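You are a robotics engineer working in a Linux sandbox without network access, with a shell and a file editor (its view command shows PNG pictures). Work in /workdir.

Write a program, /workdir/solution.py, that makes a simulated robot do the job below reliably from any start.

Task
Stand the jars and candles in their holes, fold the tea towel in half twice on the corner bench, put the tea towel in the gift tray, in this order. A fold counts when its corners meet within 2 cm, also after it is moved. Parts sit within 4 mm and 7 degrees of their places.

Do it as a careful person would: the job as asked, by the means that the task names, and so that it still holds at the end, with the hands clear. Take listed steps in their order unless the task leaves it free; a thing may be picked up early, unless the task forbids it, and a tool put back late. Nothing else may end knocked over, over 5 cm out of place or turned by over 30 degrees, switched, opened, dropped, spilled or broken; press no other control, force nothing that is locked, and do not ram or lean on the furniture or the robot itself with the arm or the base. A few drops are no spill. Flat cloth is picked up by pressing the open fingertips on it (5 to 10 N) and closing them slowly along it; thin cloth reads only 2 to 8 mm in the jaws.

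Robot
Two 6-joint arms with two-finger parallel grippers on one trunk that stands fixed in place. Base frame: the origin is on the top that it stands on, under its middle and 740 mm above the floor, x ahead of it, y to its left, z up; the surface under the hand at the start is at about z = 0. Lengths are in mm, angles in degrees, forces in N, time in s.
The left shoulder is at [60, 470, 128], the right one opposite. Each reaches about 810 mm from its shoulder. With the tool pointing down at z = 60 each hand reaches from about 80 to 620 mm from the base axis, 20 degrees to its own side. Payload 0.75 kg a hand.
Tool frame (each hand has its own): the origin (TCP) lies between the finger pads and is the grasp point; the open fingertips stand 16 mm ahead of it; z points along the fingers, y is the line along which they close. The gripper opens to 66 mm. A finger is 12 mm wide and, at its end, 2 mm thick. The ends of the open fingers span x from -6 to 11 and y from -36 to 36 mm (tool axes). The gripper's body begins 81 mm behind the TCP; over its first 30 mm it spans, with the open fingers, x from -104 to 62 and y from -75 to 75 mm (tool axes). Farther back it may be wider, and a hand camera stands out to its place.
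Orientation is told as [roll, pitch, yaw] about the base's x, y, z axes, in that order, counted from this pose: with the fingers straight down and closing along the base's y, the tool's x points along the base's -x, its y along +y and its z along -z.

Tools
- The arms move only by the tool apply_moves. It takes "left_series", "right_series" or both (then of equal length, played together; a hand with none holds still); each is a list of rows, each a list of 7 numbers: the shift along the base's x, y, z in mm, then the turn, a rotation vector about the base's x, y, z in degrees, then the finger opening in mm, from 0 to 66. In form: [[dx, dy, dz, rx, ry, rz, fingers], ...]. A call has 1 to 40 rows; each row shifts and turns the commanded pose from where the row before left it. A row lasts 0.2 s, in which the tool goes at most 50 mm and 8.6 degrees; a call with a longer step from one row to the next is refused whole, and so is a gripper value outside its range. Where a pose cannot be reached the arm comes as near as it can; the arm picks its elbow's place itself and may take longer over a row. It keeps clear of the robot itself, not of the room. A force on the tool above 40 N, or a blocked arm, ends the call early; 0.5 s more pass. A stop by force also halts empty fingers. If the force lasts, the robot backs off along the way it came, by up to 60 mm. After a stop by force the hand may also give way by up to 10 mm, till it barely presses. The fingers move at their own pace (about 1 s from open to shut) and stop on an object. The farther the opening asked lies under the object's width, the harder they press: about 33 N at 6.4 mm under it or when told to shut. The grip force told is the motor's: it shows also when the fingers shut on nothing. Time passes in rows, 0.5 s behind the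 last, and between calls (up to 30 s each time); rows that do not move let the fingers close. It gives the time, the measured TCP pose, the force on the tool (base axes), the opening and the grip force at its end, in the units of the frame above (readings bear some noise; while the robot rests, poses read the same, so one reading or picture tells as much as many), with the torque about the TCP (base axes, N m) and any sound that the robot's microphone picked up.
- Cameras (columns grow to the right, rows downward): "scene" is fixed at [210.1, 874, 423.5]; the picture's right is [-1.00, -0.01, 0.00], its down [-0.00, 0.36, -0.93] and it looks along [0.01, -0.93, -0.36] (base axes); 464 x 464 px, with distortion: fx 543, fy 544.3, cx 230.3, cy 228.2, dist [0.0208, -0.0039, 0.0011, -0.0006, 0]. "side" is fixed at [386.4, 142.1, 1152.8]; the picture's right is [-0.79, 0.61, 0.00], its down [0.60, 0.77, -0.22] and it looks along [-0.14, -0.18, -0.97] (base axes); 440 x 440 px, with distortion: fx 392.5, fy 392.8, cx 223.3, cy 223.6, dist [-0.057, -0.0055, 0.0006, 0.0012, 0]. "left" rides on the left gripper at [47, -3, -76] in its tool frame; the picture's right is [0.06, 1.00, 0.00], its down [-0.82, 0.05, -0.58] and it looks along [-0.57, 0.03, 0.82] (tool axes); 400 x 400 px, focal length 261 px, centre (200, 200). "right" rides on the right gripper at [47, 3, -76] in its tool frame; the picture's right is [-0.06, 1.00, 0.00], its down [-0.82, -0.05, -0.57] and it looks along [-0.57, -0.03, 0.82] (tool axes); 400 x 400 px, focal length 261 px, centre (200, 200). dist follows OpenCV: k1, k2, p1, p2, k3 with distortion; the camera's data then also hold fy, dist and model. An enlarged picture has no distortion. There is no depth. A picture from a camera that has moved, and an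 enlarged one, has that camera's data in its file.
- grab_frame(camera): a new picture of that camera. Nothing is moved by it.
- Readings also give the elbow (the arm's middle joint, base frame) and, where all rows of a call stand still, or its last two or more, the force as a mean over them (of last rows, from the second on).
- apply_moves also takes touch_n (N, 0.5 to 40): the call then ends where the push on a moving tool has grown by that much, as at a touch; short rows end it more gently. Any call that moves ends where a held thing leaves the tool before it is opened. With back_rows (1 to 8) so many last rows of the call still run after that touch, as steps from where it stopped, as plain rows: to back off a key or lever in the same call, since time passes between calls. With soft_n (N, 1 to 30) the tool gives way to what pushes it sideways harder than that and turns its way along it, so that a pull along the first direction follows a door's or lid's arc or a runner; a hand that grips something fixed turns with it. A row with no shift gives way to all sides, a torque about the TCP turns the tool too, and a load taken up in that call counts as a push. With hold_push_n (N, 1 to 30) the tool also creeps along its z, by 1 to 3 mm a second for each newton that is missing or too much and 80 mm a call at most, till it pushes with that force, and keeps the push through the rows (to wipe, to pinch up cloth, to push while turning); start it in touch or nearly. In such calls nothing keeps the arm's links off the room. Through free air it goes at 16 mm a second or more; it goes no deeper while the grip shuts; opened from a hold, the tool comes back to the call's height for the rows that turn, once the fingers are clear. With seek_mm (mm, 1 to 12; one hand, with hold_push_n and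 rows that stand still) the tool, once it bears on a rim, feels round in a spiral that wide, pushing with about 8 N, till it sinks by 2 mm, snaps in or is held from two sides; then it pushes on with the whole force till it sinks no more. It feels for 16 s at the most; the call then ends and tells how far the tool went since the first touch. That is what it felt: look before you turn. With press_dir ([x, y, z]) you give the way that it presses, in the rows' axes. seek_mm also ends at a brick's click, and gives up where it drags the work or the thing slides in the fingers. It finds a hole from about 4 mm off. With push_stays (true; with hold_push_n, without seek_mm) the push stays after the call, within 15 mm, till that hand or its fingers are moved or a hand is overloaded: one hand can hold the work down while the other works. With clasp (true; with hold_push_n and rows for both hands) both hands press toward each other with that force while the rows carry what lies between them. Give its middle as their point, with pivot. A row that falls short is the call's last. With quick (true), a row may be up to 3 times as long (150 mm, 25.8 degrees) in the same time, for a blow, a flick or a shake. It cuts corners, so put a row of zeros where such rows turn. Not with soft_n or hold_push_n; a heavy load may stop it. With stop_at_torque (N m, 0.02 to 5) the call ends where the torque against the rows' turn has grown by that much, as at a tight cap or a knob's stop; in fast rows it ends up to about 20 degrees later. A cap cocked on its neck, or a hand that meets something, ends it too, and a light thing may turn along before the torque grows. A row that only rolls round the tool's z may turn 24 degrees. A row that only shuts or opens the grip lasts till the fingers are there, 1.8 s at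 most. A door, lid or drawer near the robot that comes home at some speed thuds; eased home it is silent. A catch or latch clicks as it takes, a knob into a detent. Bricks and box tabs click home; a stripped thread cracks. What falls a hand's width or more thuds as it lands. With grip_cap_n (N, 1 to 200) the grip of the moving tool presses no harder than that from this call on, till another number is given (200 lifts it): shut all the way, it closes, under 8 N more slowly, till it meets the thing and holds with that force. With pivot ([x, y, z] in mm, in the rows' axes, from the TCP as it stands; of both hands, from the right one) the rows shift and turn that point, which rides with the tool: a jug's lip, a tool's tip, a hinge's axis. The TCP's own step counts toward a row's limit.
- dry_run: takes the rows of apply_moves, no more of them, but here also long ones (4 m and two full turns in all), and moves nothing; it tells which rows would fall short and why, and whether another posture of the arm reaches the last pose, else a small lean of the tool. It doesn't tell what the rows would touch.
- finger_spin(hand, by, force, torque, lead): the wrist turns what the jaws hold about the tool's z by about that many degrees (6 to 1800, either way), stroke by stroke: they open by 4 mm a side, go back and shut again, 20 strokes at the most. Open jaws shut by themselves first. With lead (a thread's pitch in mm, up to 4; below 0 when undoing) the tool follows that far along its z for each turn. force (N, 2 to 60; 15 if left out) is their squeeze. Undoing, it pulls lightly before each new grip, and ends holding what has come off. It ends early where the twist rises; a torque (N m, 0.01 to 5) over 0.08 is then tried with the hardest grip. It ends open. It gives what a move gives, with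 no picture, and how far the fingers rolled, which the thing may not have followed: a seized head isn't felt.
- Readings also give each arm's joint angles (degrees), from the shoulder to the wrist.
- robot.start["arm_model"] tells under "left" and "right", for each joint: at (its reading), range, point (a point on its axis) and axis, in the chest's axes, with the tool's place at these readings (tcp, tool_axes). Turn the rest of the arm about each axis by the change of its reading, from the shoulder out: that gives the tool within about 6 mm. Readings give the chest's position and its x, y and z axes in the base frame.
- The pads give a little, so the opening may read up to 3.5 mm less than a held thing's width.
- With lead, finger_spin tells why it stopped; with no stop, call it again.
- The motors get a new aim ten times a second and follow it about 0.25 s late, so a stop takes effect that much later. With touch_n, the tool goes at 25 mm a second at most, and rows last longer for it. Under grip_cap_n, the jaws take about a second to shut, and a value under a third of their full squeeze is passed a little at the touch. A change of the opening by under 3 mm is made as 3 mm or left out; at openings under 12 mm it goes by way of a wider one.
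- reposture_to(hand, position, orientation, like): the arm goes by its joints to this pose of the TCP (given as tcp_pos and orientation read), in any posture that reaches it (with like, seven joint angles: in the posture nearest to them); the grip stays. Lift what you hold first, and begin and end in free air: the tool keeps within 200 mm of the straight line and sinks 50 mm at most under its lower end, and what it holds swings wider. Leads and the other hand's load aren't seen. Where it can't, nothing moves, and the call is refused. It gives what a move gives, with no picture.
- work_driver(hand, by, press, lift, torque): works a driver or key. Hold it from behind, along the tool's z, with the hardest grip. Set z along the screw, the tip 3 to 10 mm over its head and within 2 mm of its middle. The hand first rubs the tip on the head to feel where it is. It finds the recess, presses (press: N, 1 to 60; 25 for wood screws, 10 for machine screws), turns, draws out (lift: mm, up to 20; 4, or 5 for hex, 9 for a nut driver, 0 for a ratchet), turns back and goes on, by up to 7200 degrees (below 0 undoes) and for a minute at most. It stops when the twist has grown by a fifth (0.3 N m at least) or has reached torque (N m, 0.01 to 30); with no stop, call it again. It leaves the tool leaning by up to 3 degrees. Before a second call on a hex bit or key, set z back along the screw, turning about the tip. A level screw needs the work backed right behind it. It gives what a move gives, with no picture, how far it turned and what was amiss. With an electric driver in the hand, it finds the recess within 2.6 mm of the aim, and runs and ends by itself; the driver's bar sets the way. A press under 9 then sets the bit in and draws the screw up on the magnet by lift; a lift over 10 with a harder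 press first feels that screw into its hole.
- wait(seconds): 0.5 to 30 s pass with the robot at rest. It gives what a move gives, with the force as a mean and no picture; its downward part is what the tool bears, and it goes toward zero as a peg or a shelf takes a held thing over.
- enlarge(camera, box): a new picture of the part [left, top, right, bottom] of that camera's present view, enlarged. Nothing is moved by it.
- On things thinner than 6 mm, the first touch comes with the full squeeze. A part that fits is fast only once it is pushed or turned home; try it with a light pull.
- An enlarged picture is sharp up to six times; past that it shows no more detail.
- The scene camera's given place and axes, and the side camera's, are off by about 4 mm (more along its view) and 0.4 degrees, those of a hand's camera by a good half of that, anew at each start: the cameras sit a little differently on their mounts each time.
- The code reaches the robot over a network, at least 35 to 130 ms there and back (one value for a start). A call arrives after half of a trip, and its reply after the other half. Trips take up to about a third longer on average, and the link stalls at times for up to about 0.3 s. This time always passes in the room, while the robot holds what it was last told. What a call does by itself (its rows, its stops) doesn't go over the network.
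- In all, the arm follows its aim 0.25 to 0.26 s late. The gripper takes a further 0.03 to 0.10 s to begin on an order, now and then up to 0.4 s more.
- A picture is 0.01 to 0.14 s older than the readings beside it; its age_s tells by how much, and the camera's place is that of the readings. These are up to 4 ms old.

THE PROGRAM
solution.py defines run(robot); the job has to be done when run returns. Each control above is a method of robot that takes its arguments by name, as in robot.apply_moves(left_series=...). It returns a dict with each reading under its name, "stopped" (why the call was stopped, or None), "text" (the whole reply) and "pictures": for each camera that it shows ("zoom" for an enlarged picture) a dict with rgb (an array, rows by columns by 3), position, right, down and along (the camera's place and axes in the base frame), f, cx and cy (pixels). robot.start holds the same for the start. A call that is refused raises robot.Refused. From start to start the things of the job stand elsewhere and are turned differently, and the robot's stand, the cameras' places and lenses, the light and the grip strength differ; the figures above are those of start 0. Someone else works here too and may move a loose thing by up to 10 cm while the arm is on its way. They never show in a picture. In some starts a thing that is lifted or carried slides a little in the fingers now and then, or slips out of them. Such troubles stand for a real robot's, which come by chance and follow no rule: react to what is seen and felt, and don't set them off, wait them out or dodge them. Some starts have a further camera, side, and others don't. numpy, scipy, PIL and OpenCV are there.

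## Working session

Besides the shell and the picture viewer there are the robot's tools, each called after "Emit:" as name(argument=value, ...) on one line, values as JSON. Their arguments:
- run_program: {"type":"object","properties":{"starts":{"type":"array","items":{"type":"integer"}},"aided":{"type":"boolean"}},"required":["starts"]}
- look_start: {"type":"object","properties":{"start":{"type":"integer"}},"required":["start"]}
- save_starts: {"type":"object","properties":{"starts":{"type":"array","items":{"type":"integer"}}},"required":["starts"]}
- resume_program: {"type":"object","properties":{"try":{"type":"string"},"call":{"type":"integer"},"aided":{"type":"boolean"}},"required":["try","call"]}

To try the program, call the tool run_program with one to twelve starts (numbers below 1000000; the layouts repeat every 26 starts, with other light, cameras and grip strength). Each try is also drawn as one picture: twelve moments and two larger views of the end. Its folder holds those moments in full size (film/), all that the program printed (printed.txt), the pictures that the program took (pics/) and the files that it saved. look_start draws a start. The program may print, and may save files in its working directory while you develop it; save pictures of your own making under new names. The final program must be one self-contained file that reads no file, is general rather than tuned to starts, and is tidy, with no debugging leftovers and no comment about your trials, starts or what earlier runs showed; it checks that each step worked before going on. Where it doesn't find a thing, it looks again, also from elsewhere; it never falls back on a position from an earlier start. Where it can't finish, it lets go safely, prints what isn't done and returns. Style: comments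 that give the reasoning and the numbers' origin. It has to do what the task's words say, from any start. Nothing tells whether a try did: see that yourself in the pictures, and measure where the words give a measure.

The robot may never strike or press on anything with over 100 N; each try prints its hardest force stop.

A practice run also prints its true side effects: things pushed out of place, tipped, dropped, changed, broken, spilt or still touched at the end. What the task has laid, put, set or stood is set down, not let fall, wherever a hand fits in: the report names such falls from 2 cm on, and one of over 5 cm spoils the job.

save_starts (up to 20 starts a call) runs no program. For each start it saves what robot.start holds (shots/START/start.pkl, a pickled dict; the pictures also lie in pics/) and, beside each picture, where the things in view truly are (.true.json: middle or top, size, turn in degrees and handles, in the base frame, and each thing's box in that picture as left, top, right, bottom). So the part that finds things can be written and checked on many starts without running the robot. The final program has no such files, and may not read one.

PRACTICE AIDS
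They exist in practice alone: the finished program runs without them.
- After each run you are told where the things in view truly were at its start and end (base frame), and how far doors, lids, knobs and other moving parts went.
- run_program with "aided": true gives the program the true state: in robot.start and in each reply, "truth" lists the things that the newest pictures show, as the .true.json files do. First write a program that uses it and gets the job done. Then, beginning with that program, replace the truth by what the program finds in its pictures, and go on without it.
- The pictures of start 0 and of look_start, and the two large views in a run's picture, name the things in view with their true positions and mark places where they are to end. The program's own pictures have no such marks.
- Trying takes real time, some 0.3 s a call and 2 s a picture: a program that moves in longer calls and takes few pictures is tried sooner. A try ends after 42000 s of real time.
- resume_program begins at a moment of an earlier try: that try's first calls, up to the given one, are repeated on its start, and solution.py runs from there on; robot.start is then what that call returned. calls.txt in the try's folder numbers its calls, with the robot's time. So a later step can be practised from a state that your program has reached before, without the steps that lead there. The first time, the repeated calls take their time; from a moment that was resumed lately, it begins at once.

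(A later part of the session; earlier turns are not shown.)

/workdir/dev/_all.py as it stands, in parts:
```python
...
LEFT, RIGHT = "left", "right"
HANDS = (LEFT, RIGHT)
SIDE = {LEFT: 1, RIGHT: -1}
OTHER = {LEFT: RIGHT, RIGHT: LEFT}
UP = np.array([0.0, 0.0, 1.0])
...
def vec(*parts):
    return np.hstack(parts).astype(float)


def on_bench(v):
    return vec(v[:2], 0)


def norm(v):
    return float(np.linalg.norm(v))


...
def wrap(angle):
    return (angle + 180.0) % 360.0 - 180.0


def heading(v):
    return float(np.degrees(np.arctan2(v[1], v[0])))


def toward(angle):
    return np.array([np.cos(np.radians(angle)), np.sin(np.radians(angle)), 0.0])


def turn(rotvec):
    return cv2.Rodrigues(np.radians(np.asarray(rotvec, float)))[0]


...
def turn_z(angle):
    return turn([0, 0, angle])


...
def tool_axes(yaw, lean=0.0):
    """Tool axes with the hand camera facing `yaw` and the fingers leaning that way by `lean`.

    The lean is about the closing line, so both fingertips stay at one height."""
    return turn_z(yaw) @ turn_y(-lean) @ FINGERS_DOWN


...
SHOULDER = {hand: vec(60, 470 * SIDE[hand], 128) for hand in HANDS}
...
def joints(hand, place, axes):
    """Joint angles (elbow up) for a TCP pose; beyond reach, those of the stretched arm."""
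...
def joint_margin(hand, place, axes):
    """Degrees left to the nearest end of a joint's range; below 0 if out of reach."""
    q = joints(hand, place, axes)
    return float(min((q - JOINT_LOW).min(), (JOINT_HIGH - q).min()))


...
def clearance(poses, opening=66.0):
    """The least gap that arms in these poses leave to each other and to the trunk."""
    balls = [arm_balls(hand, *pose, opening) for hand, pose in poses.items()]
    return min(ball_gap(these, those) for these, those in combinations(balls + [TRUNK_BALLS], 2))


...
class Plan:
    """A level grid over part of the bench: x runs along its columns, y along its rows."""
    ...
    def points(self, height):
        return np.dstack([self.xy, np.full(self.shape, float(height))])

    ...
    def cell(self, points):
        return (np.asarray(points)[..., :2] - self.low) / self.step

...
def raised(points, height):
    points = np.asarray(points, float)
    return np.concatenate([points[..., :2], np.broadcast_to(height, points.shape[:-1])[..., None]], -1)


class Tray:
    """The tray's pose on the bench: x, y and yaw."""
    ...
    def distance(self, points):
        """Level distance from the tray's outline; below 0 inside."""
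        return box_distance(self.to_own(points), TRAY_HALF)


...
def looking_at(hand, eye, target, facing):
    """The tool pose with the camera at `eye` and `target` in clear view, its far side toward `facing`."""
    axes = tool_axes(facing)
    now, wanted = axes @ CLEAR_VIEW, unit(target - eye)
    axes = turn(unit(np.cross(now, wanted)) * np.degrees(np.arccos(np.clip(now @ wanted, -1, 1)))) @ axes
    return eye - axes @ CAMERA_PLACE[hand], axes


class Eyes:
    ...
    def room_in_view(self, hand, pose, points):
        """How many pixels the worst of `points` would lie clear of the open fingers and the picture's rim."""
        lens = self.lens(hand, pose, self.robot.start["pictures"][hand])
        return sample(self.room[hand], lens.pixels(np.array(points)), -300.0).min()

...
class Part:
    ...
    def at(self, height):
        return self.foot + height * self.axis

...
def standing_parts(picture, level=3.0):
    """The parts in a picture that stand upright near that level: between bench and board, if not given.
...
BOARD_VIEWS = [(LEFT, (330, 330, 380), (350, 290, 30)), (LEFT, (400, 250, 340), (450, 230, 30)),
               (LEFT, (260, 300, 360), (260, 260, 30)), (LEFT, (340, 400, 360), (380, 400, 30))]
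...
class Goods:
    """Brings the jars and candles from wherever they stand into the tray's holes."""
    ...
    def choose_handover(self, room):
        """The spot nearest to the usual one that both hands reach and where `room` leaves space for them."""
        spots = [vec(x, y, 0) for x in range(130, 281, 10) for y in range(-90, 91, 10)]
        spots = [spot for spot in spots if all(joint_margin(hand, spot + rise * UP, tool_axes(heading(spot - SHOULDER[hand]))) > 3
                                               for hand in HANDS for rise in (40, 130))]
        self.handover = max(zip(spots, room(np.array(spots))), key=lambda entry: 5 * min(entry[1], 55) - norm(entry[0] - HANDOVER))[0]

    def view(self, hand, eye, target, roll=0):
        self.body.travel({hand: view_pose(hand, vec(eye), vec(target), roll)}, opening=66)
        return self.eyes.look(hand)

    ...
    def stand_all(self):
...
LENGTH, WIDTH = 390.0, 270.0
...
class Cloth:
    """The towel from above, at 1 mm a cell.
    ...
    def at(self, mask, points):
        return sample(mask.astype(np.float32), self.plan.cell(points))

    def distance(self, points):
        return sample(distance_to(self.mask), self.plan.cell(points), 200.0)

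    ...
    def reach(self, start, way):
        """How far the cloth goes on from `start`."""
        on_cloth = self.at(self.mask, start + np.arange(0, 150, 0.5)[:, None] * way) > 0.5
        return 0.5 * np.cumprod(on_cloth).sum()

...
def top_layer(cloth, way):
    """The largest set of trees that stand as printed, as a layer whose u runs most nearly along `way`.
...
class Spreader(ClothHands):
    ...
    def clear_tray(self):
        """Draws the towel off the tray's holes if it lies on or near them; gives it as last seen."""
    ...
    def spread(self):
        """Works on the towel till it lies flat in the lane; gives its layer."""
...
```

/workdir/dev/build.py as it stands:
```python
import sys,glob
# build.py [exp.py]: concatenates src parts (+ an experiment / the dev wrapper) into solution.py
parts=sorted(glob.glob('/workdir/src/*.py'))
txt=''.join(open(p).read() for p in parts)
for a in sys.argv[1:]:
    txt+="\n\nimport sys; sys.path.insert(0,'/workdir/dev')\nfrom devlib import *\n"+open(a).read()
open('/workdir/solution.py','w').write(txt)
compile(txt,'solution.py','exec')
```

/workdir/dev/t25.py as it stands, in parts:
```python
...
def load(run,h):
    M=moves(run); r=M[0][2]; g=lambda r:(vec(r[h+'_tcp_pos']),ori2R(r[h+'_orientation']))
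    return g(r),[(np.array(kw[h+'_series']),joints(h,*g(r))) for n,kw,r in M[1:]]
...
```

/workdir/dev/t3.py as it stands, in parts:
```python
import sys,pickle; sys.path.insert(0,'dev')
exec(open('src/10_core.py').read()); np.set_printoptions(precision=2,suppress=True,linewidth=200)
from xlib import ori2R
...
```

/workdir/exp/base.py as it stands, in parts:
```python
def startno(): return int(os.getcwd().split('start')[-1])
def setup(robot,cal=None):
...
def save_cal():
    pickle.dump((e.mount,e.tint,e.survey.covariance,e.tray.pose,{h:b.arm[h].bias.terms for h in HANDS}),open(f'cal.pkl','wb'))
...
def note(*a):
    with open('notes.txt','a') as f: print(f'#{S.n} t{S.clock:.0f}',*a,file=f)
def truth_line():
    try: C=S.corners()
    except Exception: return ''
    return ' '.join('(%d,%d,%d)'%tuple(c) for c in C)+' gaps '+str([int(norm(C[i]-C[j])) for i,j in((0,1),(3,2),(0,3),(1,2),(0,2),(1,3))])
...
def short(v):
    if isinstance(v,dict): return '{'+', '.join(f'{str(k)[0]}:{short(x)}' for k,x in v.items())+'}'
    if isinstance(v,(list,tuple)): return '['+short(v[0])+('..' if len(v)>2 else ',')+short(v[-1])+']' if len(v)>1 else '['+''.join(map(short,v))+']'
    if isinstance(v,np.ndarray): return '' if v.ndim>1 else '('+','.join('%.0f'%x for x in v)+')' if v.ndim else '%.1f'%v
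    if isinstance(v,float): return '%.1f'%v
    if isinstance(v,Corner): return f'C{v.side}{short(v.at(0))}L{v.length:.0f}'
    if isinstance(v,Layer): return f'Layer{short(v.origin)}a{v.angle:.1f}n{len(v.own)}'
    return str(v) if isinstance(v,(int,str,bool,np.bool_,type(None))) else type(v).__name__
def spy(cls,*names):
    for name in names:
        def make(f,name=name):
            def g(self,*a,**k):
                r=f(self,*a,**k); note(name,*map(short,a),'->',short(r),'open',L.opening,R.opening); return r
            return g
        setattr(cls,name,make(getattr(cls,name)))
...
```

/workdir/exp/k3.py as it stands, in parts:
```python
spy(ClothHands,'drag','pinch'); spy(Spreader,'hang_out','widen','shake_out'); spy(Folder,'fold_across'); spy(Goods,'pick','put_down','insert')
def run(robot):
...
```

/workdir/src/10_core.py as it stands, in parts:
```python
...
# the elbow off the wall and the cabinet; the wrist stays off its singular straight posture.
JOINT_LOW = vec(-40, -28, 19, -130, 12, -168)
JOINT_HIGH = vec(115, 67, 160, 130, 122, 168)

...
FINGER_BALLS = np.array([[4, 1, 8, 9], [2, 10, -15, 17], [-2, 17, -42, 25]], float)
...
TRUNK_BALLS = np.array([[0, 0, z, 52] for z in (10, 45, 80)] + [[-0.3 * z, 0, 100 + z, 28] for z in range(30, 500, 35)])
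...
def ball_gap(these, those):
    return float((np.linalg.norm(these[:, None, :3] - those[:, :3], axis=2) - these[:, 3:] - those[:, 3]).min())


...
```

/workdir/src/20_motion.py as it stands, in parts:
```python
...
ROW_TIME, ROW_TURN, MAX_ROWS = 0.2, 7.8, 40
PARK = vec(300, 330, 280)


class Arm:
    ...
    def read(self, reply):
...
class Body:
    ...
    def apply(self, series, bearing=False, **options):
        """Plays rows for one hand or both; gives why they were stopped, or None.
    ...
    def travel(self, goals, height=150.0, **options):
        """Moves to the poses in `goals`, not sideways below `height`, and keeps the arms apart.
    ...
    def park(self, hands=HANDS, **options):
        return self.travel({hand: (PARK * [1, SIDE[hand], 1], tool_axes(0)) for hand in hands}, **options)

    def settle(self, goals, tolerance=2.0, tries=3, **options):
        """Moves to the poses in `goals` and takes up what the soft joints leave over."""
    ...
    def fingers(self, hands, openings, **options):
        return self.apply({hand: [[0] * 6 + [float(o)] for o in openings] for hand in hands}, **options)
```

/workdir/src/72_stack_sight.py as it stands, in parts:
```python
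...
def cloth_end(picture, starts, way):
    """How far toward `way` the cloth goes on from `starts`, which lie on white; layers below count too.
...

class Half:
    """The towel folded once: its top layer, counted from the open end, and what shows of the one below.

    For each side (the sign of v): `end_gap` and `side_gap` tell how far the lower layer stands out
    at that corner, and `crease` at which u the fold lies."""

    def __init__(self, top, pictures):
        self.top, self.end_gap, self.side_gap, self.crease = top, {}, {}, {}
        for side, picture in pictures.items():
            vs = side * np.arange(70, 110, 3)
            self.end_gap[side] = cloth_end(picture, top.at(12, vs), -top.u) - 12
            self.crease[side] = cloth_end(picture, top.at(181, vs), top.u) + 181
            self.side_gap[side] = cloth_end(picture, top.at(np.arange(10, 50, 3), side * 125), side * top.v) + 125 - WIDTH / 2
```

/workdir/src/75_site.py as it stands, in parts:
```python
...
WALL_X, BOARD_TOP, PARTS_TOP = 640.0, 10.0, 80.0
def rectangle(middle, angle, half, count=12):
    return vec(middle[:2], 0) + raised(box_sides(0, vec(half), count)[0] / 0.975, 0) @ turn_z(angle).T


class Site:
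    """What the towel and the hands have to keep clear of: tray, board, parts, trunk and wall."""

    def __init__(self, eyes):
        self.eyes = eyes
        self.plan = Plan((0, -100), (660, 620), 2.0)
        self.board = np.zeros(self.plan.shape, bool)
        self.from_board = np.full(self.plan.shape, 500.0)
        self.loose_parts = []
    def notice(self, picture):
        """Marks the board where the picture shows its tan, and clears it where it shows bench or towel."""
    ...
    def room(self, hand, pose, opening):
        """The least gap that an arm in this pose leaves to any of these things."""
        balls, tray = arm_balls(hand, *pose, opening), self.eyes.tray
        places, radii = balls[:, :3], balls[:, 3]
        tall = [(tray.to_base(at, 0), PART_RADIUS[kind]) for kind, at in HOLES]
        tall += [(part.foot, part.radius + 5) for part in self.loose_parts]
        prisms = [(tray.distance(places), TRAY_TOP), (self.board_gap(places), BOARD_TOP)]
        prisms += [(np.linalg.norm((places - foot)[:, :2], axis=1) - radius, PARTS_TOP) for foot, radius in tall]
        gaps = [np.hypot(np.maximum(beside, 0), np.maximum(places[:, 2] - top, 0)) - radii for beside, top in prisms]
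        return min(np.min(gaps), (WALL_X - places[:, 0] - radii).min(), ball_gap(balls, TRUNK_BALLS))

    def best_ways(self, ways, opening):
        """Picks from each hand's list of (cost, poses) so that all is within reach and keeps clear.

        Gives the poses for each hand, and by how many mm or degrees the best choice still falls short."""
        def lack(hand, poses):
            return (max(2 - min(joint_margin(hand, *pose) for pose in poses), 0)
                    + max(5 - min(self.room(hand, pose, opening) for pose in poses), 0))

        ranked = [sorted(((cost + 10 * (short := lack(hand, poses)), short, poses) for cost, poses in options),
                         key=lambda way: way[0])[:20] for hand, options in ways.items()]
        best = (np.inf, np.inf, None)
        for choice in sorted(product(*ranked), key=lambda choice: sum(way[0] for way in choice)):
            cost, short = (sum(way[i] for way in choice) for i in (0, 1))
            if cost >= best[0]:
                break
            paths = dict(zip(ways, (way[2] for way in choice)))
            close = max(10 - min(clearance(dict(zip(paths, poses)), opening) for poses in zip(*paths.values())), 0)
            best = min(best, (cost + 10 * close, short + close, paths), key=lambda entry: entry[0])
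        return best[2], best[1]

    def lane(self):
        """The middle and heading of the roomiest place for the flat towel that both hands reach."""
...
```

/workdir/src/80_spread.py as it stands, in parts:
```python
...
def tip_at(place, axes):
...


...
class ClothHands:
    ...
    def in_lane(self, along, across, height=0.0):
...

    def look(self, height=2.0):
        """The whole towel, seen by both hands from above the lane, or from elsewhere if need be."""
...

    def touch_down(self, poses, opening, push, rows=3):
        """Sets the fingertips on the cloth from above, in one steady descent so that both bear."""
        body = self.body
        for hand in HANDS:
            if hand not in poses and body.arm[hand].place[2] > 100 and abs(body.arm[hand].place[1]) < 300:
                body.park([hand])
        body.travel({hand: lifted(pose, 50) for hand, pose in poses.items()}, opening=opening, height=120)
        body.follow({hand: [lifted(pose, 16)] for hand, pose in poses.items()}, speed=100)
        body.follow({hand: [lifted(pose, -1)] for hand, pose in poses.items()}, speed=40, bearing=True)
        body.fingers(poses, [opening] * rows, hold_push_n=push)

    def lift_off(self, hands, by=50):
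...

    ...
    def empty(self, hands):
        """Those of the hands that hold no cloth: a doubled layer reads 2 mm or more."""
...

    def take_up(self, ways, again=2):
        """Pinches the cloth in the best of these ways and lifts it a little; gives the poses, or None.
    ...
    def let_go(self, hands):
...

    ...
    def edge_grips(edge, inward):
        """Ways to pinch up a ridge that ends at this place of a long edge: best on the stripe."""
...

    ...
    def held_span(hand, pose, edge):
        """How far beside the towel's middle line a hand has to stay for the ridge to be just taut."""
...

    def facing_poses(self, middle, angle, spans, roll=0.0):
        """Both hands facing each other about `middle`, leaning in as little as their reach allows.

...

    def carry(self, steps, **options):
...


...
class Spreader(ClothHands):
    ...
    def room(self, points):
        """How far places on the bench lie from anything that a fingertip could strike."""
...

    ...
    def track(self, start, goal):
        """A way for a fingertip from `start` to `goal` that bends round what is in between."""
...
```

```bash
cd /workdir; python3 - <<'EOF'
import re
s=open('src/72_stack_sight.py').read()
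s=s[:s.index('class Half:')]+'''class Half:
    """The towel folded once: its top layer, counted from the open end, and what shows of the one below.

    For each side (the sign of v), `end_gap` and `side_gap` tell how far the lower layer stands out
    at that corner, and `crease` at which u the fold lies."""

    def __init__(self, top, picture):
        self.top, self.end_gap, self.side_gap, self.crease = top, {}, {}, {}
        for side in (1, -1):
            vs = side * np.arange(70, 110, 3)
            self.end_gap[side] = cloth_end(picture, top.at(12, vs), -top.u) - 12
            self.crease[side] = cloth_end(picture, top.at(175, vs), top.u) + 175
            self.side_gap[side] = cloth_end(picture, top.at(np.arange(10, 50, 3), side * 125), side * top.v) + 125 - WIDTH / 2
        self.middle = top.at(LENGTH / 4, 0)
'''
open('src/72_stack_sight.py','w').write(s)

s=open('src/75_site.py').read()
s=s.replace('''    def best_ways(self, ways, opening):''','''    def lack(self, steps, opening):
        """By how many mm or degrees the worst of these sets of poses is out of reach or too near to something."""
        return max(max(2 - joint_margin(hand, *pose), 5 - self.room(hand, pose, opening), 0)
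                   + max(8 - clearance(poses, opening), 0) for poses in steps for hand, pose in poses.items())

    def crowding(self, middles, angle, half):
        """How badly a rectangle of cloth at each of these places would run against something."""
        gaps = self.gap(np.asarray(middles)[..., None, :] + rectangle((0, 0), angle, half, 16))
        return np.maximum(14 - gaps.min(-1), 0) ** 2 / 14 + 0.05 * np.maximum(40 - gaps.min(-1), 0)

    def way_for(self, half, start, goal, handles):
        """The least crowded way for a rectangle of cloth between two poses (middle, angle).

        It goes in steps of up to 10 degrees and 30 mm, and keeps its `handles` well within reach."""
        plan = Plan((120, -200), (470, 300), 10.0)
        turned = wrap(goal[1] - start[1])
        angles = start[1] + turned * vec([0] * 4, np.linspace(0, 1, int(abs(turned) / 10) + 2), [1] * 4)
        effort = 0.15 * (np.mgrid[-3:4, -3:4] ** 2).sum(0)
        totals = [np.linalg.norm(plan.points(0) - start[0], axis=2) ** 2]
        for angle in angles:
            cost = self.crowding(plan.points(0), angle, half)
            for hand, handle in handles.items():
                places = plan.points(0) + turn_z(angle) @ handle
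                cost += np.maximum(170 - np.linalg.norm(places, axis=2), 0)
                cost += np.maximum(np.linalg.norm(places - on_bench(SHOULDER[hand]), axis=2) - 590, 0)
            totals.append(cost + ndimage.grey_erosion(totals[-1], structure=-effort, mode="nearest"))
        way = [goal]
        for total, angle in zip(totals[:0:-1], angles[::-1]):
            step = ((plan.points(0) - way[-1][0]) ** 2).sum(2) / plan.step ** 2
            way.append((plan.points(0).reshape(-1, 3)[(total + 0.15 * step + 1e3 * (step > 19)).argmin()], angle))
        return [start] + way[::-1]

    def best_ways(self, ways, opening):''')
open('src/75_site.py','w').write(s)

s=open('src/80_spread.py').read()
s=s.replace('''    def touch_down(self, poses''','''    def look_over(self, hand, points):
        """An enlarged picture of these points from above."""
        middle = np.mean(points, axis=0)
        poses = [looking_at(hand, middle + back * toward(heading(SHOULDER[hand] - middle)) + height * UP, middle, facing)
                 for facing in range(0, 360, 15) for back, height in ((30, 330), (50, 390), (110, 400))]
        pose = max(poses, key=lambda pose: 20 * min(joint_margin(hand, *pose) - 3, 0) + 40 * -pose[1][2, 2]
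                   + min(self.eyes.room_in_view(hand, pose, points), 25) - 0.05 * abs(joints(hand, *pose)[5]))
        self.body.travel({hand: pose, OTHER[hand]: parked(OTHER[hand])}, opening=66)
        return self.eyes.look(hand, points, 15)

    def touch_down(self, poses''')
open('src/80_spread.py','w').write(s)

s=open('src/20_motion.py').read()
s=s.replace('''PARK = vec(300, 330, 280)
''','''

def parked(hand):
    return vec(300, 330 * SIDE[hand], 280), tool_axes(0)
''')
s=s.replace("{hand: (PARK * [1, SIDE[hand], 1], tool_axes(0)) for hand in hands}","{hand: parked(hand) for hand in hands}")
open('src/20_motion.py','w').write(s)
EOF
grep -n PARK src/*.py
cat > src/85_fold.py <<'EOF'


# ---------------------------------------------------------------- folding

# Half the size of the towel after one fold and after two: across the stripes, and along them.
HALF_SIZE, QUARTER_SIZE = vec(WIDTH / 2, LENGTH / 4), vec(WIDTH / 4, LENGTH / 4)


class Flap:
    """The hands' poses for the second fold, which turns the near side of the half over to the far one.

    They are counted from the near end of the crease: `along` the near edge, to the left, and
    `across` it. `roll` tips the fingers about that edge; below 0 they point away from the robot."""

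    # How far along, and how deep, each hand holds the edge.
    GRIPS = {LEFT: (165, 28), RIGHT: (9, 20)}

    def __init__(self, corner, angle):
        self.corner, self.angle = corner, angle

    def pose(self, hand, along, across, height, roll, lean=25, opening=0):
        """With an `opening`, the place is that of the lower fingertip."""
        edge = toward(self.angle + 90)
        axes = turn(roll * edge) @ tool_axes(self.angle - 90 * SIDE[hand], lean)
        lower = -np.sign(axes[2, 1]) * (opening / 2 + 1) * axes[:, 1] * (opening > 0)
        return tip_at(self.corner + along * edge + across * toward(self.angle) + height * UP - lower, axes)

    def under(self, along, across, height=3, opening=50, roll=-55):
        """The left hand with one finger under the edge."""
        return self.pose(LEFT, along, across, height, roll, 25, opening)

    def swung(self, angle, height=None, beyond=0, opening=0):
        """Both hands with the edge swung over by that angle. The cloth's bend takes 18 mm off the way."""
        poses = {}
        for hand, first_roll, last_lean in ((LEFT, -45, 30), (RIGHT, -10, 35)):
            along, depth = self.GRIPS[hand]
            radius = WIDTH / 2 - depth
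            out, up, _ = toward(angle) * radius
            poses[hand] = self.pose(hand, along, WIDTH / 2 - out - 18 * angle / 180 + beyond, height or 10 + 0.8 * up,
                                    np.interp(angle, (0, 90, 180), (first_roll, 0, 32)),
                                    np.interp(angle, (0, 180), (25, last_lean)), opening)
        return poses

    def key_steps(self):
        return [{RIGHT: self.pose(RIGHT, 9, 2, 2, -2, 15)},
                {RIGHT: self.pose(RIGHT, 17, 26, 38, 15, 30), LEFT: self.under(52, -15)},
                {LEFT: self.under(165, 28)}, self.swung(90), self.swung(180, 11), self.swung(180, 12, 35, 20)]


class Folder(Spreader):
    """Folds the flat towel twice."""

    def fold_across(self, layer):
        """The first fold: hangs the towel from its middle line and lays it down toward the robot.

        The near half comes to lie below. It is left a little longer, so that its edge shows."""
        u = LENGTH / 2 + 13
        edges = {hand: layer.at(u, SIDE[hand] * WIDTH / 2) for hand in HANDS}
        poses = self.take_up({hand: self.edge_grips(edges[hand], -SIDE[hand] * layer.v) for hand in HANDS}, again=0)
        if not poses:
            return None
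        spans = {hand: (0, self.held_span(hand, poses[hand], edges[hand])) for hand in HANDS}
        start = (layer.at(u, 0) - self.lane_middle) @ toward(self.lane_angle)
        pose = lambda place, roll=0: self.facing_poses(place, self.lane_angle, spans, roll)
        # The fingers end tipped toward the cloth, so that the ridge in them is laid flat too.
        laying = lambda middle: [pose(middle + along * toward(self.lane_angle) + height * UP, roll) for along, height, roll in (
            (160, 225, 0), (160, 198, 0), (130, 168, 0), (90, 135, 0), (15, 78, 0), (-40, 35, 20), (-80, 14, 45), (-103, 36, 45))]
        middles = [self.in_lane(along, across) for along in range(-95, 46, 10) for across in range(-24, 25, 6)]
        costs = self.site.crowding(middles, self.lane_angle + 90, HALF_SIZE + [6, 10]) + [
            0.01 * norm(middle - self.in_lane(-25, 0)) for middle in middles]
        middle = cheapest(middles, costs, lambda middle: self.site.lack(laying(middle)[-3:], 24))
        steps = laying(middle)
        self.carry([pose(self.in_lane(start, 0, 150)), pose(self.in_lane(start, 0, 225)), steps[0]], speed=110, rest=4)
        self.carry(steps[1:-1], speed=100)
        self.body.fingers(HANDS, [24])
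        self.carry([steps[-1], pose(middle - 103 * toward(self.lane_angle) + 100 * UP, 10)], speed=100)
        return middle

    def measure_half(self, middle, angle):
        """The half that should lie there, with its open end to the left of `angle`."""
        picture = self.look_over(LEFT, rectangle(middle, angle, HALF_SIZE + 20, 3))
        top = top_layer(Cloth([picture], 4.0), toward(angle - 90))
        return top and Half(top, picture)

    def slide_to(self, half, start, goal, handles):
        """Presses both hands on the folded towel and draws it from one pose to another."""
        way = self.site.way_for(half, start, goal, handles)
        return self.drag({hand: [middle + turn_z(angle) @ handle + 3 * UP for middle, angle in way]
                          for hand, handle in handles.items()}, 4)

    def turn_half(self, half):
        """Turns the half so that a stripe faces the robot, at a place where the hands can fold it."""
        poses = [(vec(x, y, 0), angle) for x in range(270, 371, 10) for y in range(-20, 221, 10) for angle in range(-30, 31, 10)]
        costs = [self.site.crowding(middle, angle, HALF_SIZE + [0, 15]) + 0.03 * abs(angle) + 0.01 * norm(middle - [315, 70, 0])
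                 for middle, angle in poses]
        goal = cheapest(poses, costs, lambda pose: self.site.lack(
            Flap(pose[0] - turn_z(pose[1]) @ vec(HALF_SIZE, 0), pose[1]).key_steps(), 40))
        handles = {hand: SIDE[hand] * vec(-100, 60, 0) for hand in HANDS}
        return goal if self.slide_to(HALF_SIZE, (half.middle, half.top.angle + 90), goal, handles) else None

    def nudge(self, anchor, out, stroke):
        """Pins the lower layer at `anchor` with one fingertip while the other draws the top layer toward it."""
        first, axis = 16 + stroke, np.cross(UP, out)
        # The pinning fingertip stays 2 mm lower, by the thickness of the top layer.
        tilt = lambda opening: np.degrees(2 / (opening + 2))
        ways = [(abs(lean), [tip_at(anchor - (first / 2 + 1) * out + 2 * UP, turn(tilt(first) * axis) @ tool_axes(heading(out) + side, lean))])
                for side in (90, -90) for lean in range(-30, 31, 10)]
        for hand in HANDS:
            paths, short = self.site.best_ways({hand: ways}, first)
            if short < 4:
                self.touch_down({hand: paths[hand][0]}, first, 6)
                rows = [vec(2 * out, (tilt(opening) - tilt(opening + 4)) * axis, opening).tolist() for opening in range(first - 4, 15, -4)]
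                self.body.apply({hand: rows + [[0] * 6 + [16]]}, hold_push_n=6)
                self.lift_off([hand])
                return

    def square_up(self, half):
        """Slides the top layer's corners onto those of the lower one; gives the half as it then lies."""
        for _ in range(7):
            top = half.top
            # Each entry: a gap, the place of the top layer's edge 30 mm from that corner, and the way out.
            gaps = [(half.side_gap[side], top.at(30, side * WIDTH / 2), side * top.v) for side in (1, -1)]
            gaps += [(half.end_gap[side], top.at(0, side * (WIDTH / 2 - 30)), -top.u) for side in (1, -1)]
            gap, edge, out = max(gaps, key=lambda entry: np.nan_to_num(entry[0]))
            if gap < 7:
                break
            self.nudge(edge + min(gap - 3, 16) * out, out, int(np.clip(4 * round((gap - 2) / 4), 4, 12)))
            half = self.measure_half(half.middle, top.angle + 90)
        return half

    def fold_over(self, half):
        """The second fold: takes the near edge at both ends and turns it over; says whether both hands held it.

        The right hand sweeps the edge up at the crease, where the layers are one. That opens
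        the way for a finger of the left hand, which runs along under both layers to the corner."""
        body, top = self.body, half.top
        flap = Flap(top.at(np.nan_to_num(half.crease[-1], nan=LENGTH / 2), -WIDTH / 2), top.angle + 90)
        self.touch_down({RIGHT: flap.pose(RIGHT, 9, 2, 2, -2.15, 15)}, 40, 6)
        openings = [*range(40, 11, -4), 0]
        if body.apply({RIGHT: [vec(top.v * (before - opening) / 2, 0, 0, 0, opening).tolist()
                               for before, opening in zip(openings, openings[1:])]}, hold_push_n=6):
            body.fingers([RIGHT], [0, 0])
        if self.empty([RIGHT]):
            self.let_go([RIGHT])
            return False
        self.carry([{RIGHT: flap.pose(RIGHT, 17, 26, 38, 15, 30)}], speed=80)
        body.travel({LEFT: flap.under(100, -25, 50)}, opening=50, height=100)
        self.carry([{LEFT: flap.under(52, -15, 14)}])
        body.settle({LEFT: flap.under(52, -15)}, speed=60)
        self.carry([{LEFT: flap.under(52, 30)}], speed=60)
        self.carry([{LEFT: flap.under(110, 30), RIGHT: flap.pose(RIGHT, 9, 20, 20, -10)}], speed=60, rest=0)
        self.carry([{LEFT: flap.under(165, 28)}], speed=60)
        for opening, roll in ((40, -53), (30, -50), (20, -47), (12, -45), (0, -45)):
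            self.carry([{LEFT: flap.under(165, 28, 5, opening, roll)}], opening=opening, rest=0)
        body.fingers([LEFT], [0, 0])
        if self.empty(HANDS):
            self.let_go(HANDS)
            return False
        self.carry([flap.swung(angle) for angle in range(15, 151, 15)], speed=100, rest=0)
        self.carry([flap.swung(165), flap.swung(180, 11)], speed=60)
        self.carry([flap.swung(180, 11, 0, 20)], opening=20)
        self.carry([flap.swung(180, 12, 35, 20), flap.swung(180, 70, 40, 20)], speed=50)
        return True
EOF
python3 - <<'EOF'
s=open('/workdir/src/75_site.py').read()
s=s.replace('''class Site:''','''def cheapest(choices, costs, lack):
    """The choice for which cost and `lack` are least together; the latter is slow to work out."""
    best = (np.inf, None)
    for index in np.argsort(costs):
        if costs[index] >= best[0]:
            break
        best = min(best, (costs[index] + lack(choices[index]), choices[index]), key=lambda entry: entry[0])
    return best[1]


class Site:''')
open('/workdir/src/75_site.py','w').write(s)
EOF
cat > dev/t65.py <<'EOF'
from looks import *
import time,types
def site_of(r):
    st=pickle.load(open(f'/workdir/runs/{r}/cal.pkl','rb')); eyes=types.SimpleNamespace(tray=Tray(st[3])); s=Site(eyes); s.from_board=pickle.load(open(f'/workdir/runs/{r}/site.pkl','rb')); return s
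if __name__=='__main__':
  ims=[]
  for r,mid,ang in (('088_start7',(295,20),2),('088_start15',(300,0),0),('088_start19',(290,60),-2),('088_start24',(290,90),-6),('088_start10',(300,130),0)):
    f=Folder.__new__(Folder); f.site=site_of(r); got={}
    def drag(tracks,push): got['t']=tracks; ways={hand: [(0.5 * lean + 0.1 * abs(wrap(yaw - heading(track[0] - SHOULDER[hand]))),[tip_at(place, tool_axes(yaw, lean)) for place in track]) for yaw in range(0, 360, 30) for lean in (0, 15, 30)] for hand, track in tracks.items()}; got['short']=f.site.best_ways(ways,0)[1]; return True
    f.drag=drag; wf=f.site.way_for; f.site.way_for=lambda *a: got.setdefault('way',wf(*a))
    t0=time.time(); goal=f.turn_half(types.SimpleNamespace(middle=vec(mid,0),top=types.SimpleNamespace(angle=ang+180)))
    print(r,goal,'lack',f.site.lack(Flap(goal[0]-turn_z(goal[1])@vec(HALF_SIZE,0),goal[1]).key_steps(),40),'short',got['short'],'t %.1f'%(time.time()-t0),[int(f.site.gap(rectangle(m,a,HALF_SIZE,30)).min()) for m,a in got['way']])
    plan=Plan((0,-300),(640,400),2.0); g=f.site.gap(plan.points(0)); im=np.dstack([(g>0)*200+30]*3).astype(np.uint8)
    for m,a in got['way']: cv2.polylines(im,[plan.cell(m+raised(HALF_SIZE*[[1,1],[1,-1],[-1,-1],[-1,1]],0)@turn_z(a).T).astype(np.int32)],True,(200,0,0))
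    for h in HANDS: cv2.polylines(im,[plan.cell(np.array(got['t'][h])).astype(np.int32)],False,(0,0,255),2)
    ims.append(im[::-1])
  cv2.imwrite('/workdir/viz/a.png',np.hstack(ims))
EOF
cd dev; python3 t65.py
```

```text
088_start7 (array([340.,  50.,   0.]), 0) lack 0 short 0 t 2.3 [112, 112, 112, 112, 112, 112, 99, 91, 91, 93, 81, 77, 84, 108, 126, 136, 146, 144, 134, 124]
088_start15 (array([350.,  30.,   0.]), 0) lack 0 short 0 t 2.2 [47, 57, 67, 67, 67, 67, 54, 45, 41, 40, 44, 54, 66, 83, 88, 96, 96, 86, 76, 66, 56]
088_start19 (array([350.,  50.,   0.]), 0) lack 0 short 6.352287311082254 t 2.1 [-30, -18, -17, -12, -9, -9, 4, 8, 26, 32, 28, 24, 19, 15, 15, 16, 16, 16, 16, 16, 16]
088_start24 (array([320., 100.,   0.]), -10) lack 6.574878793752049 short 4.5170222864009055 t 2.2 [-23, -13, -11, -11, -3, 3, 10, 12, 11, 9, 12, 19, 24, 19, 11, 11, 11, 11, 11, 23]
088_start10 (array([330., 140.,   0.]), 0) lack 10.427830152276627 short 0 t 2.3 [-25, -18, -12, -1, -1, -1, 7, 15, 37, 45, 49, 49, 45, 37, 21, 9, 9, 4, 11, 2, 11]
```

View /workdir/viz/a.png

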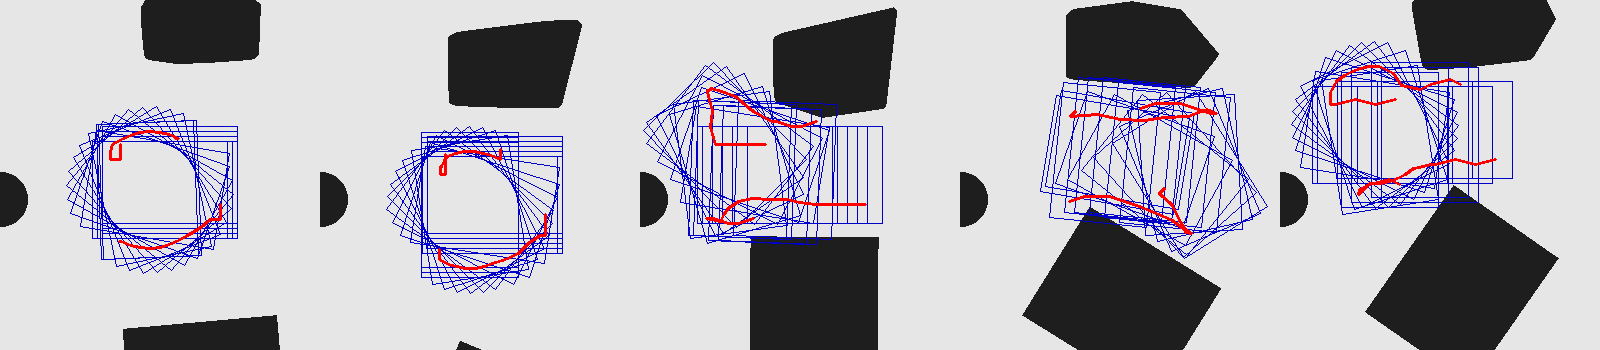

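```bash
cd /workdir/dev; cat > t66.py <<'EOF'
from t65 import *
for r,mid,ang in (('088_start19',(290,60),-2),('088_start24',(290,90),-6),('088_start10',(300,130),0)):
    f=Folder.__new__(Folder); f.site=site_of(r); got={}
    def drag(tracks,push): got['t']=tracks; ways={hand: [(0.5 * lean + 0.1 * abs(wrap(yaw - heading(track[0] - SHOULDER[hand]))),[tip_at(place, tool_axes(yaw, lean)) for place in track]) for yaw in range(0, 360, 30) for lean in (0, 15, 30)] for hand, track in tracks.items()}; got['p']=f.site.best_ways(ways,0)[0]; return True
    f.drag=drag
    goal=f.turn_half(types.SimpleNamespace(middle=vec(mid,0),top=types.SimpleNamespace(angle=ang+180)))
    print(r,goal)
    for st in Flap(goal[0]-turn_z(goal[1])@vec(HALF_SIZE,0),goal[1]).key_steps():
        print('  ',[(h[0],joints(h,*p).round().astype(int).tolist(),int(joint_margin(h,*p)),int(f.site.room(h,p,40))) for h,p in st.items()],int(clearance(st,40)))
    for h,ps in got['p'].items(): print('  drag',h,[int(joint_margin(h,*p)) for p in ps],[int(f.site.room(h,p,0)) for p in ps])
EOF
python3 t66.py
```

```text
088_start19 (array([350.,  50.,   0.]), 0)
   [('r', [68, 21, 105, 6, 40, -26], 27, 13)] 76
   [('r', [56, 20, 104, 41, 45, -58], 32, 27), ('l', [91, 27, 114, -89, 49, 59], 23, 18)] 18
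   [('l', [82, 14, 139, -108, 46, 76], 21, 62)] 73
   [('l', [42, 9, 105, 27, 49, -62], 37, 91), ('r', [49, 18, 92, 26, 49, -54], 37, 81)] 39
   [('l', [27, 48, 65, 41, 83, -65], 19, 21), ('r', [33, 57, 48, 46, 82, -57], 10, 5)] 60
   [('l', [26, 53, 54, 41, 89, -62], 14, 30), ('r', [31, 65, 32, 46, 90, -51], 2, 20)] 60
  drag left [34, 34, 32, 29, 28, 28, 23, 22, 19, 15, 13, 12, 13, 14, 14, 16, 17, 19, 21, 24, 27] [-1, 17, 23, 23, 27, 27, 36, 39, 59, 74, 86, 91, 79, 68, 47, 40, 48, 64, 82, 89, 76]
  drag right [37, 34, 33, 32, 32, 32, 31, 33, 34, 36, 38, 36, 33, 30, 29, 26, 25, 22, 19, 15, 7] [9, 12, 24, 38, 30, 30, 27, 37, 42, 40, 41, 42, 41, 42, 38, 35, 35, 35, 35, 35, 35]
088_start24 (array([320., 100.,   0.]), -10)
   [('r', [78, 30, 89, -2, 46, -1], 34, 30)] 30
   [('r', [67, 24, 98, 34, 36, -33], 23, 36), ('l', [95, 15, 137, -104, 47, 74], 19, 3)] 3
   [('l', [78, 4, 157, -132, 45, 91], -1, 18)] 119
   [('l', [37, 4, 113, 31, 54, -80], 31, 98), ('r', [60, 19, 90, 14, 43, -28], 30, 81)] 39
   [('l', [26, 46, 69, 37, 89, -74], 21, 33), ('r', [39, 46, 69, 51, 65, -54], 20, 14)] 60
   [('l', [25, 51, 58, 37, 94, -71], 16, 33), ('r', [37, 49, 62, 50, 69, -52], 17, 24)] 60
  drag left [44, 42, 40, 35, 30, 24, 21, 25, 28, 30, 37, 41, 43, 40, 38, 38, 38, 38, 38, 37] [25, 16, 15, 13, 22, 22, 8, 26, 30, 34, 38, 46, 47, 42, 49, 49, 49, 49, 49, 38]
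  drag right [32, 35, 35, 33, 31, 30, 27, 26, 25, 23, 25, 24, 23, 20, 20, 20, 20, 20, 20, 16] [11, 0, 0, 13, 20, 27, 32, 35, 29, 33, 27, 30, 40, 49, 52, 52, 52, 52, 52, 61]
088_start10 (array([330., 140.,   0.]), 0)
   [('r', [75, 34, 82, 3, 49, -17], 33, 55)] 55
   [('r', [64, 31, 86, 36, 47, -43], 34, 53), ('l', [95, 16, 134, -94, 51, 72], 19, 11)] 11
   [('l', [85, 4, 158, -113, 50, 87], 2, 62)] 121
   [('l', [32, -3, 121, 30, 50, -75], 25, 93), ('r', [58, 29, 74, 20, 52, -41], 37, 77)] 39
   [('l', [19, 38, 84, 39, 81, -77], 29, 19), ('r', [41, 75, 11, 46, 90, -38], -8, 13)] 60
   [('l', [18, 41, 76, 38, 85, -74], 25, 30), ('r', [39, 75, 11, 46, 91, -38], -7, 25)] 60
  drag left [41, 39, 37, 37, 37, 37, 32, 26, 20, 18, 17, 17, 17, 18, 22, 27, 27, 28, 28, 33, 35] [15, 8, 13, 20, 20, 20, 30, 35, 52, 60, 71, 84, 97, 111, 92, 70, 70, 75, 88, 65, 49]
  drag right [16, 16, 12, 10, 10, 10, 9, 11, 12, 14, 15, 17, 19, 22, 23, 26, 26, 27, 22, 19, 10] [30, 41, 35, 16, 16, 16, 14, 29, 37, 49, 40, 35, 31, 29, 27, 21, 21, 16, 18, 18, 25]
```

```bash
cd /workdir; python3 - <<'EOF'
s=open('src/10_core.py').read()
s=s.replace("JOINT_LOW = vec(-40, -28, 19, -130, 12, -168)","JOINT_LOW = vec(-40, -28, 19, -145, 12, -168)").replace("JOINT_HIGH = vec(115, 67, 160, 130, 122, 168)","JOINT_HIGH = vec(115, 67, 163, 145, 122, 168)")
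open('src/10_core.py','w').write(s)
s=open('src/75_site.py').read()
s=s.replace('''        return min(np.min(gaps), (WALL_X - places[:, 0] - radii).min(), ball_gap(balls, TRUNK_BALLS))''','''        # The balls behind the fingers are some 10 mm larger than the hand.
        above_bench = (places[:, 2] - radii)[2 * len(FINGER_BALLS):] + 10
        return min(np.min(gaps), above_bench.min(), (WALL_X - places[:, 0] - radii).min(), ball_gap(balls, TRUNK_BALLS))''')
open('src/75_site.py','w').write(s)
s=open('src/85_fold.py').read()
s=s.replace('''            poses[hand] = self.pose(hand, along, WIDTH / 2 - out - 18 * angle / 180 + beyond, height or 10 + 0.8 * up,
                                    np.interp(angle, (0, 90, 180), (first_roll, 0, 32)),
                                    np.interp(angle, (0, 180), (25, last_lean)), opening)
''','''            lean = np.interp(angle, (0, 180), (25, last_lean))
            poses[hand] = max((self.pose(hand, along, WIDTH / 2 - out - 18 * angle / 180 + beyond, height or 10 + 0.8 * up,
                                         np.interp(angle, (0, 90, 180), (first_roll, 0, 32)), lean + more, opening)
                               for more in range(0, 19, 2)), key=lambda pose: min(joint_margin(hand, *pose), 2))
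''')
s=s.replace("vec(-100, 60, 0)","vec(-90, 55, 0)")
open('src/85_fold.py','w').write(s)
s=open('exp/base.py').read()
s=s.replace("    if isinstance(v,Layer):","    if isinstance(v,Half): return 'Half'+short(v.middle)+'a%.0f '%v.top.angle+' '.join(k[0]+'%.0f/%.0f'%(getattr(v,k)[1],getattr(v,k)[-1]) for k in ('end_gap','side_gap','crease'))\n    if isinstance(v,Layer):")
s=s.replace("spy(Folder,'fold_across');","spy(Folder,'fold_across','nudge','fold_over','turn_half');")
s+='''_mh=Folder.measure_half
def mh(self,*a):
    r=_mh(self,*a); note('HALF',[S.np],short(r),truth_line()); return r
Folder.measure_half=mh
def begin(robot,cal=None):
    global t,g
    setup(robot,cal); t=Folder(b,e); g=Goods(b,e)
    if cal: t.site.from_board=pickle.load(open(f'/workdir/runs/{cal}_start{startno()}/site.pkl','rb')); t.site.board=t.site.from_board<0; t.lane_middle,t.lane_angle=t.site.lane(); pickle.dump(t.site.from_board,open('site.pkl','wb')); return
    p=g.view(*BOARD_VIEWS[0]); t.site.notice(p); t.site.loose_parts=standing_parts(p); t.lane_middle,t.lane_angle=t.site.lane()
    cloth=t.clear_tray(); g.choose_handover(lambda q:np.minimum(t.room(q),cloth.distance(q))); note('HANDOVER',g.handover)
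    try: g.stand_all(); t.site.loose_parts=[]
    except Trouble as x: note('TROUBLE',x)
    save_cal(); pickle.dump(t.site.from_board,open('site.pkl','wb')); note('PARTS DONE')
'''
open('exp/base.py','w').write(s)
EOF
cat > exp/k4.py <<'EOF'
def run(robot):
    try:
        begin(robot)
        for k in range(3):
            layer=t.spread(); note('FLAT',short(layer),t.lane_middle,t.lane_angle)
            m=t.fold_across(layer)
            if m is not None: break
        pickle.dump(t.site.from_board,open('site.pkl','wb'))
        half=t.measure_half(m,t.lane_angle-90)
        goal=t.turn_half(half)
        half=t.square_up(t.measure_half(*goal))
        t.fold_over(half); t.look(8)
    except Trouble as x: note('TROUBLE',x); print(x)
EOF
python3 dev/build.py exp/base.py exp/k4.py; cd dev; python3 t65.py
```

```text
088_start7 (array([340.,  50.,   0.]), 0) lack 3.1293282202098496 short 0 t 17.8 [112, 112, 112, 112, 112, 112, 99, 91, 91, 93, 81, 77, 84, 108, 126, 136, 146, 144, 134, 124]
088_start15 (array([350.,  30.,   0.]), 0) lack 3.1293282202098496 short 0 t 8.5 [47, 57, 67, 67, 67, 67, 54, 45, 41, 40, 44, 54, 66, 83, 88, 96, 96, 86, 76, 66, 56]
088_start19 (array([350.,  50.,   0.]), 0) lack 3.1293282202098496 short 0.16400457199432772 t 2.3 [-30, -18, -17, -12, -9, -9, 4, 11, 26, 32, 28, 24, 19, 15, 15, 16, 16, 16, 16, 16, 16]
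088_start24 (array([350.,  90.,   0.]), -10) lack 3.1293282202098496 short 0 t 2.2 [-23, -13, -11, -11, -3, 3, 10, 12, 11, 9, 12, 19, 24, 19, 11, 18, 18, 18, 11, 19]
088_start10 (array([330., 140.,   0.]), 0) lack 7.658235305837762 short 0 t 2.3 [-25, -18, -12, -1, -1, -1, 7, 24, 37, 45, 49, 49, 45, 37, 21, 9, 9, 4, 11, 2, 11]
```

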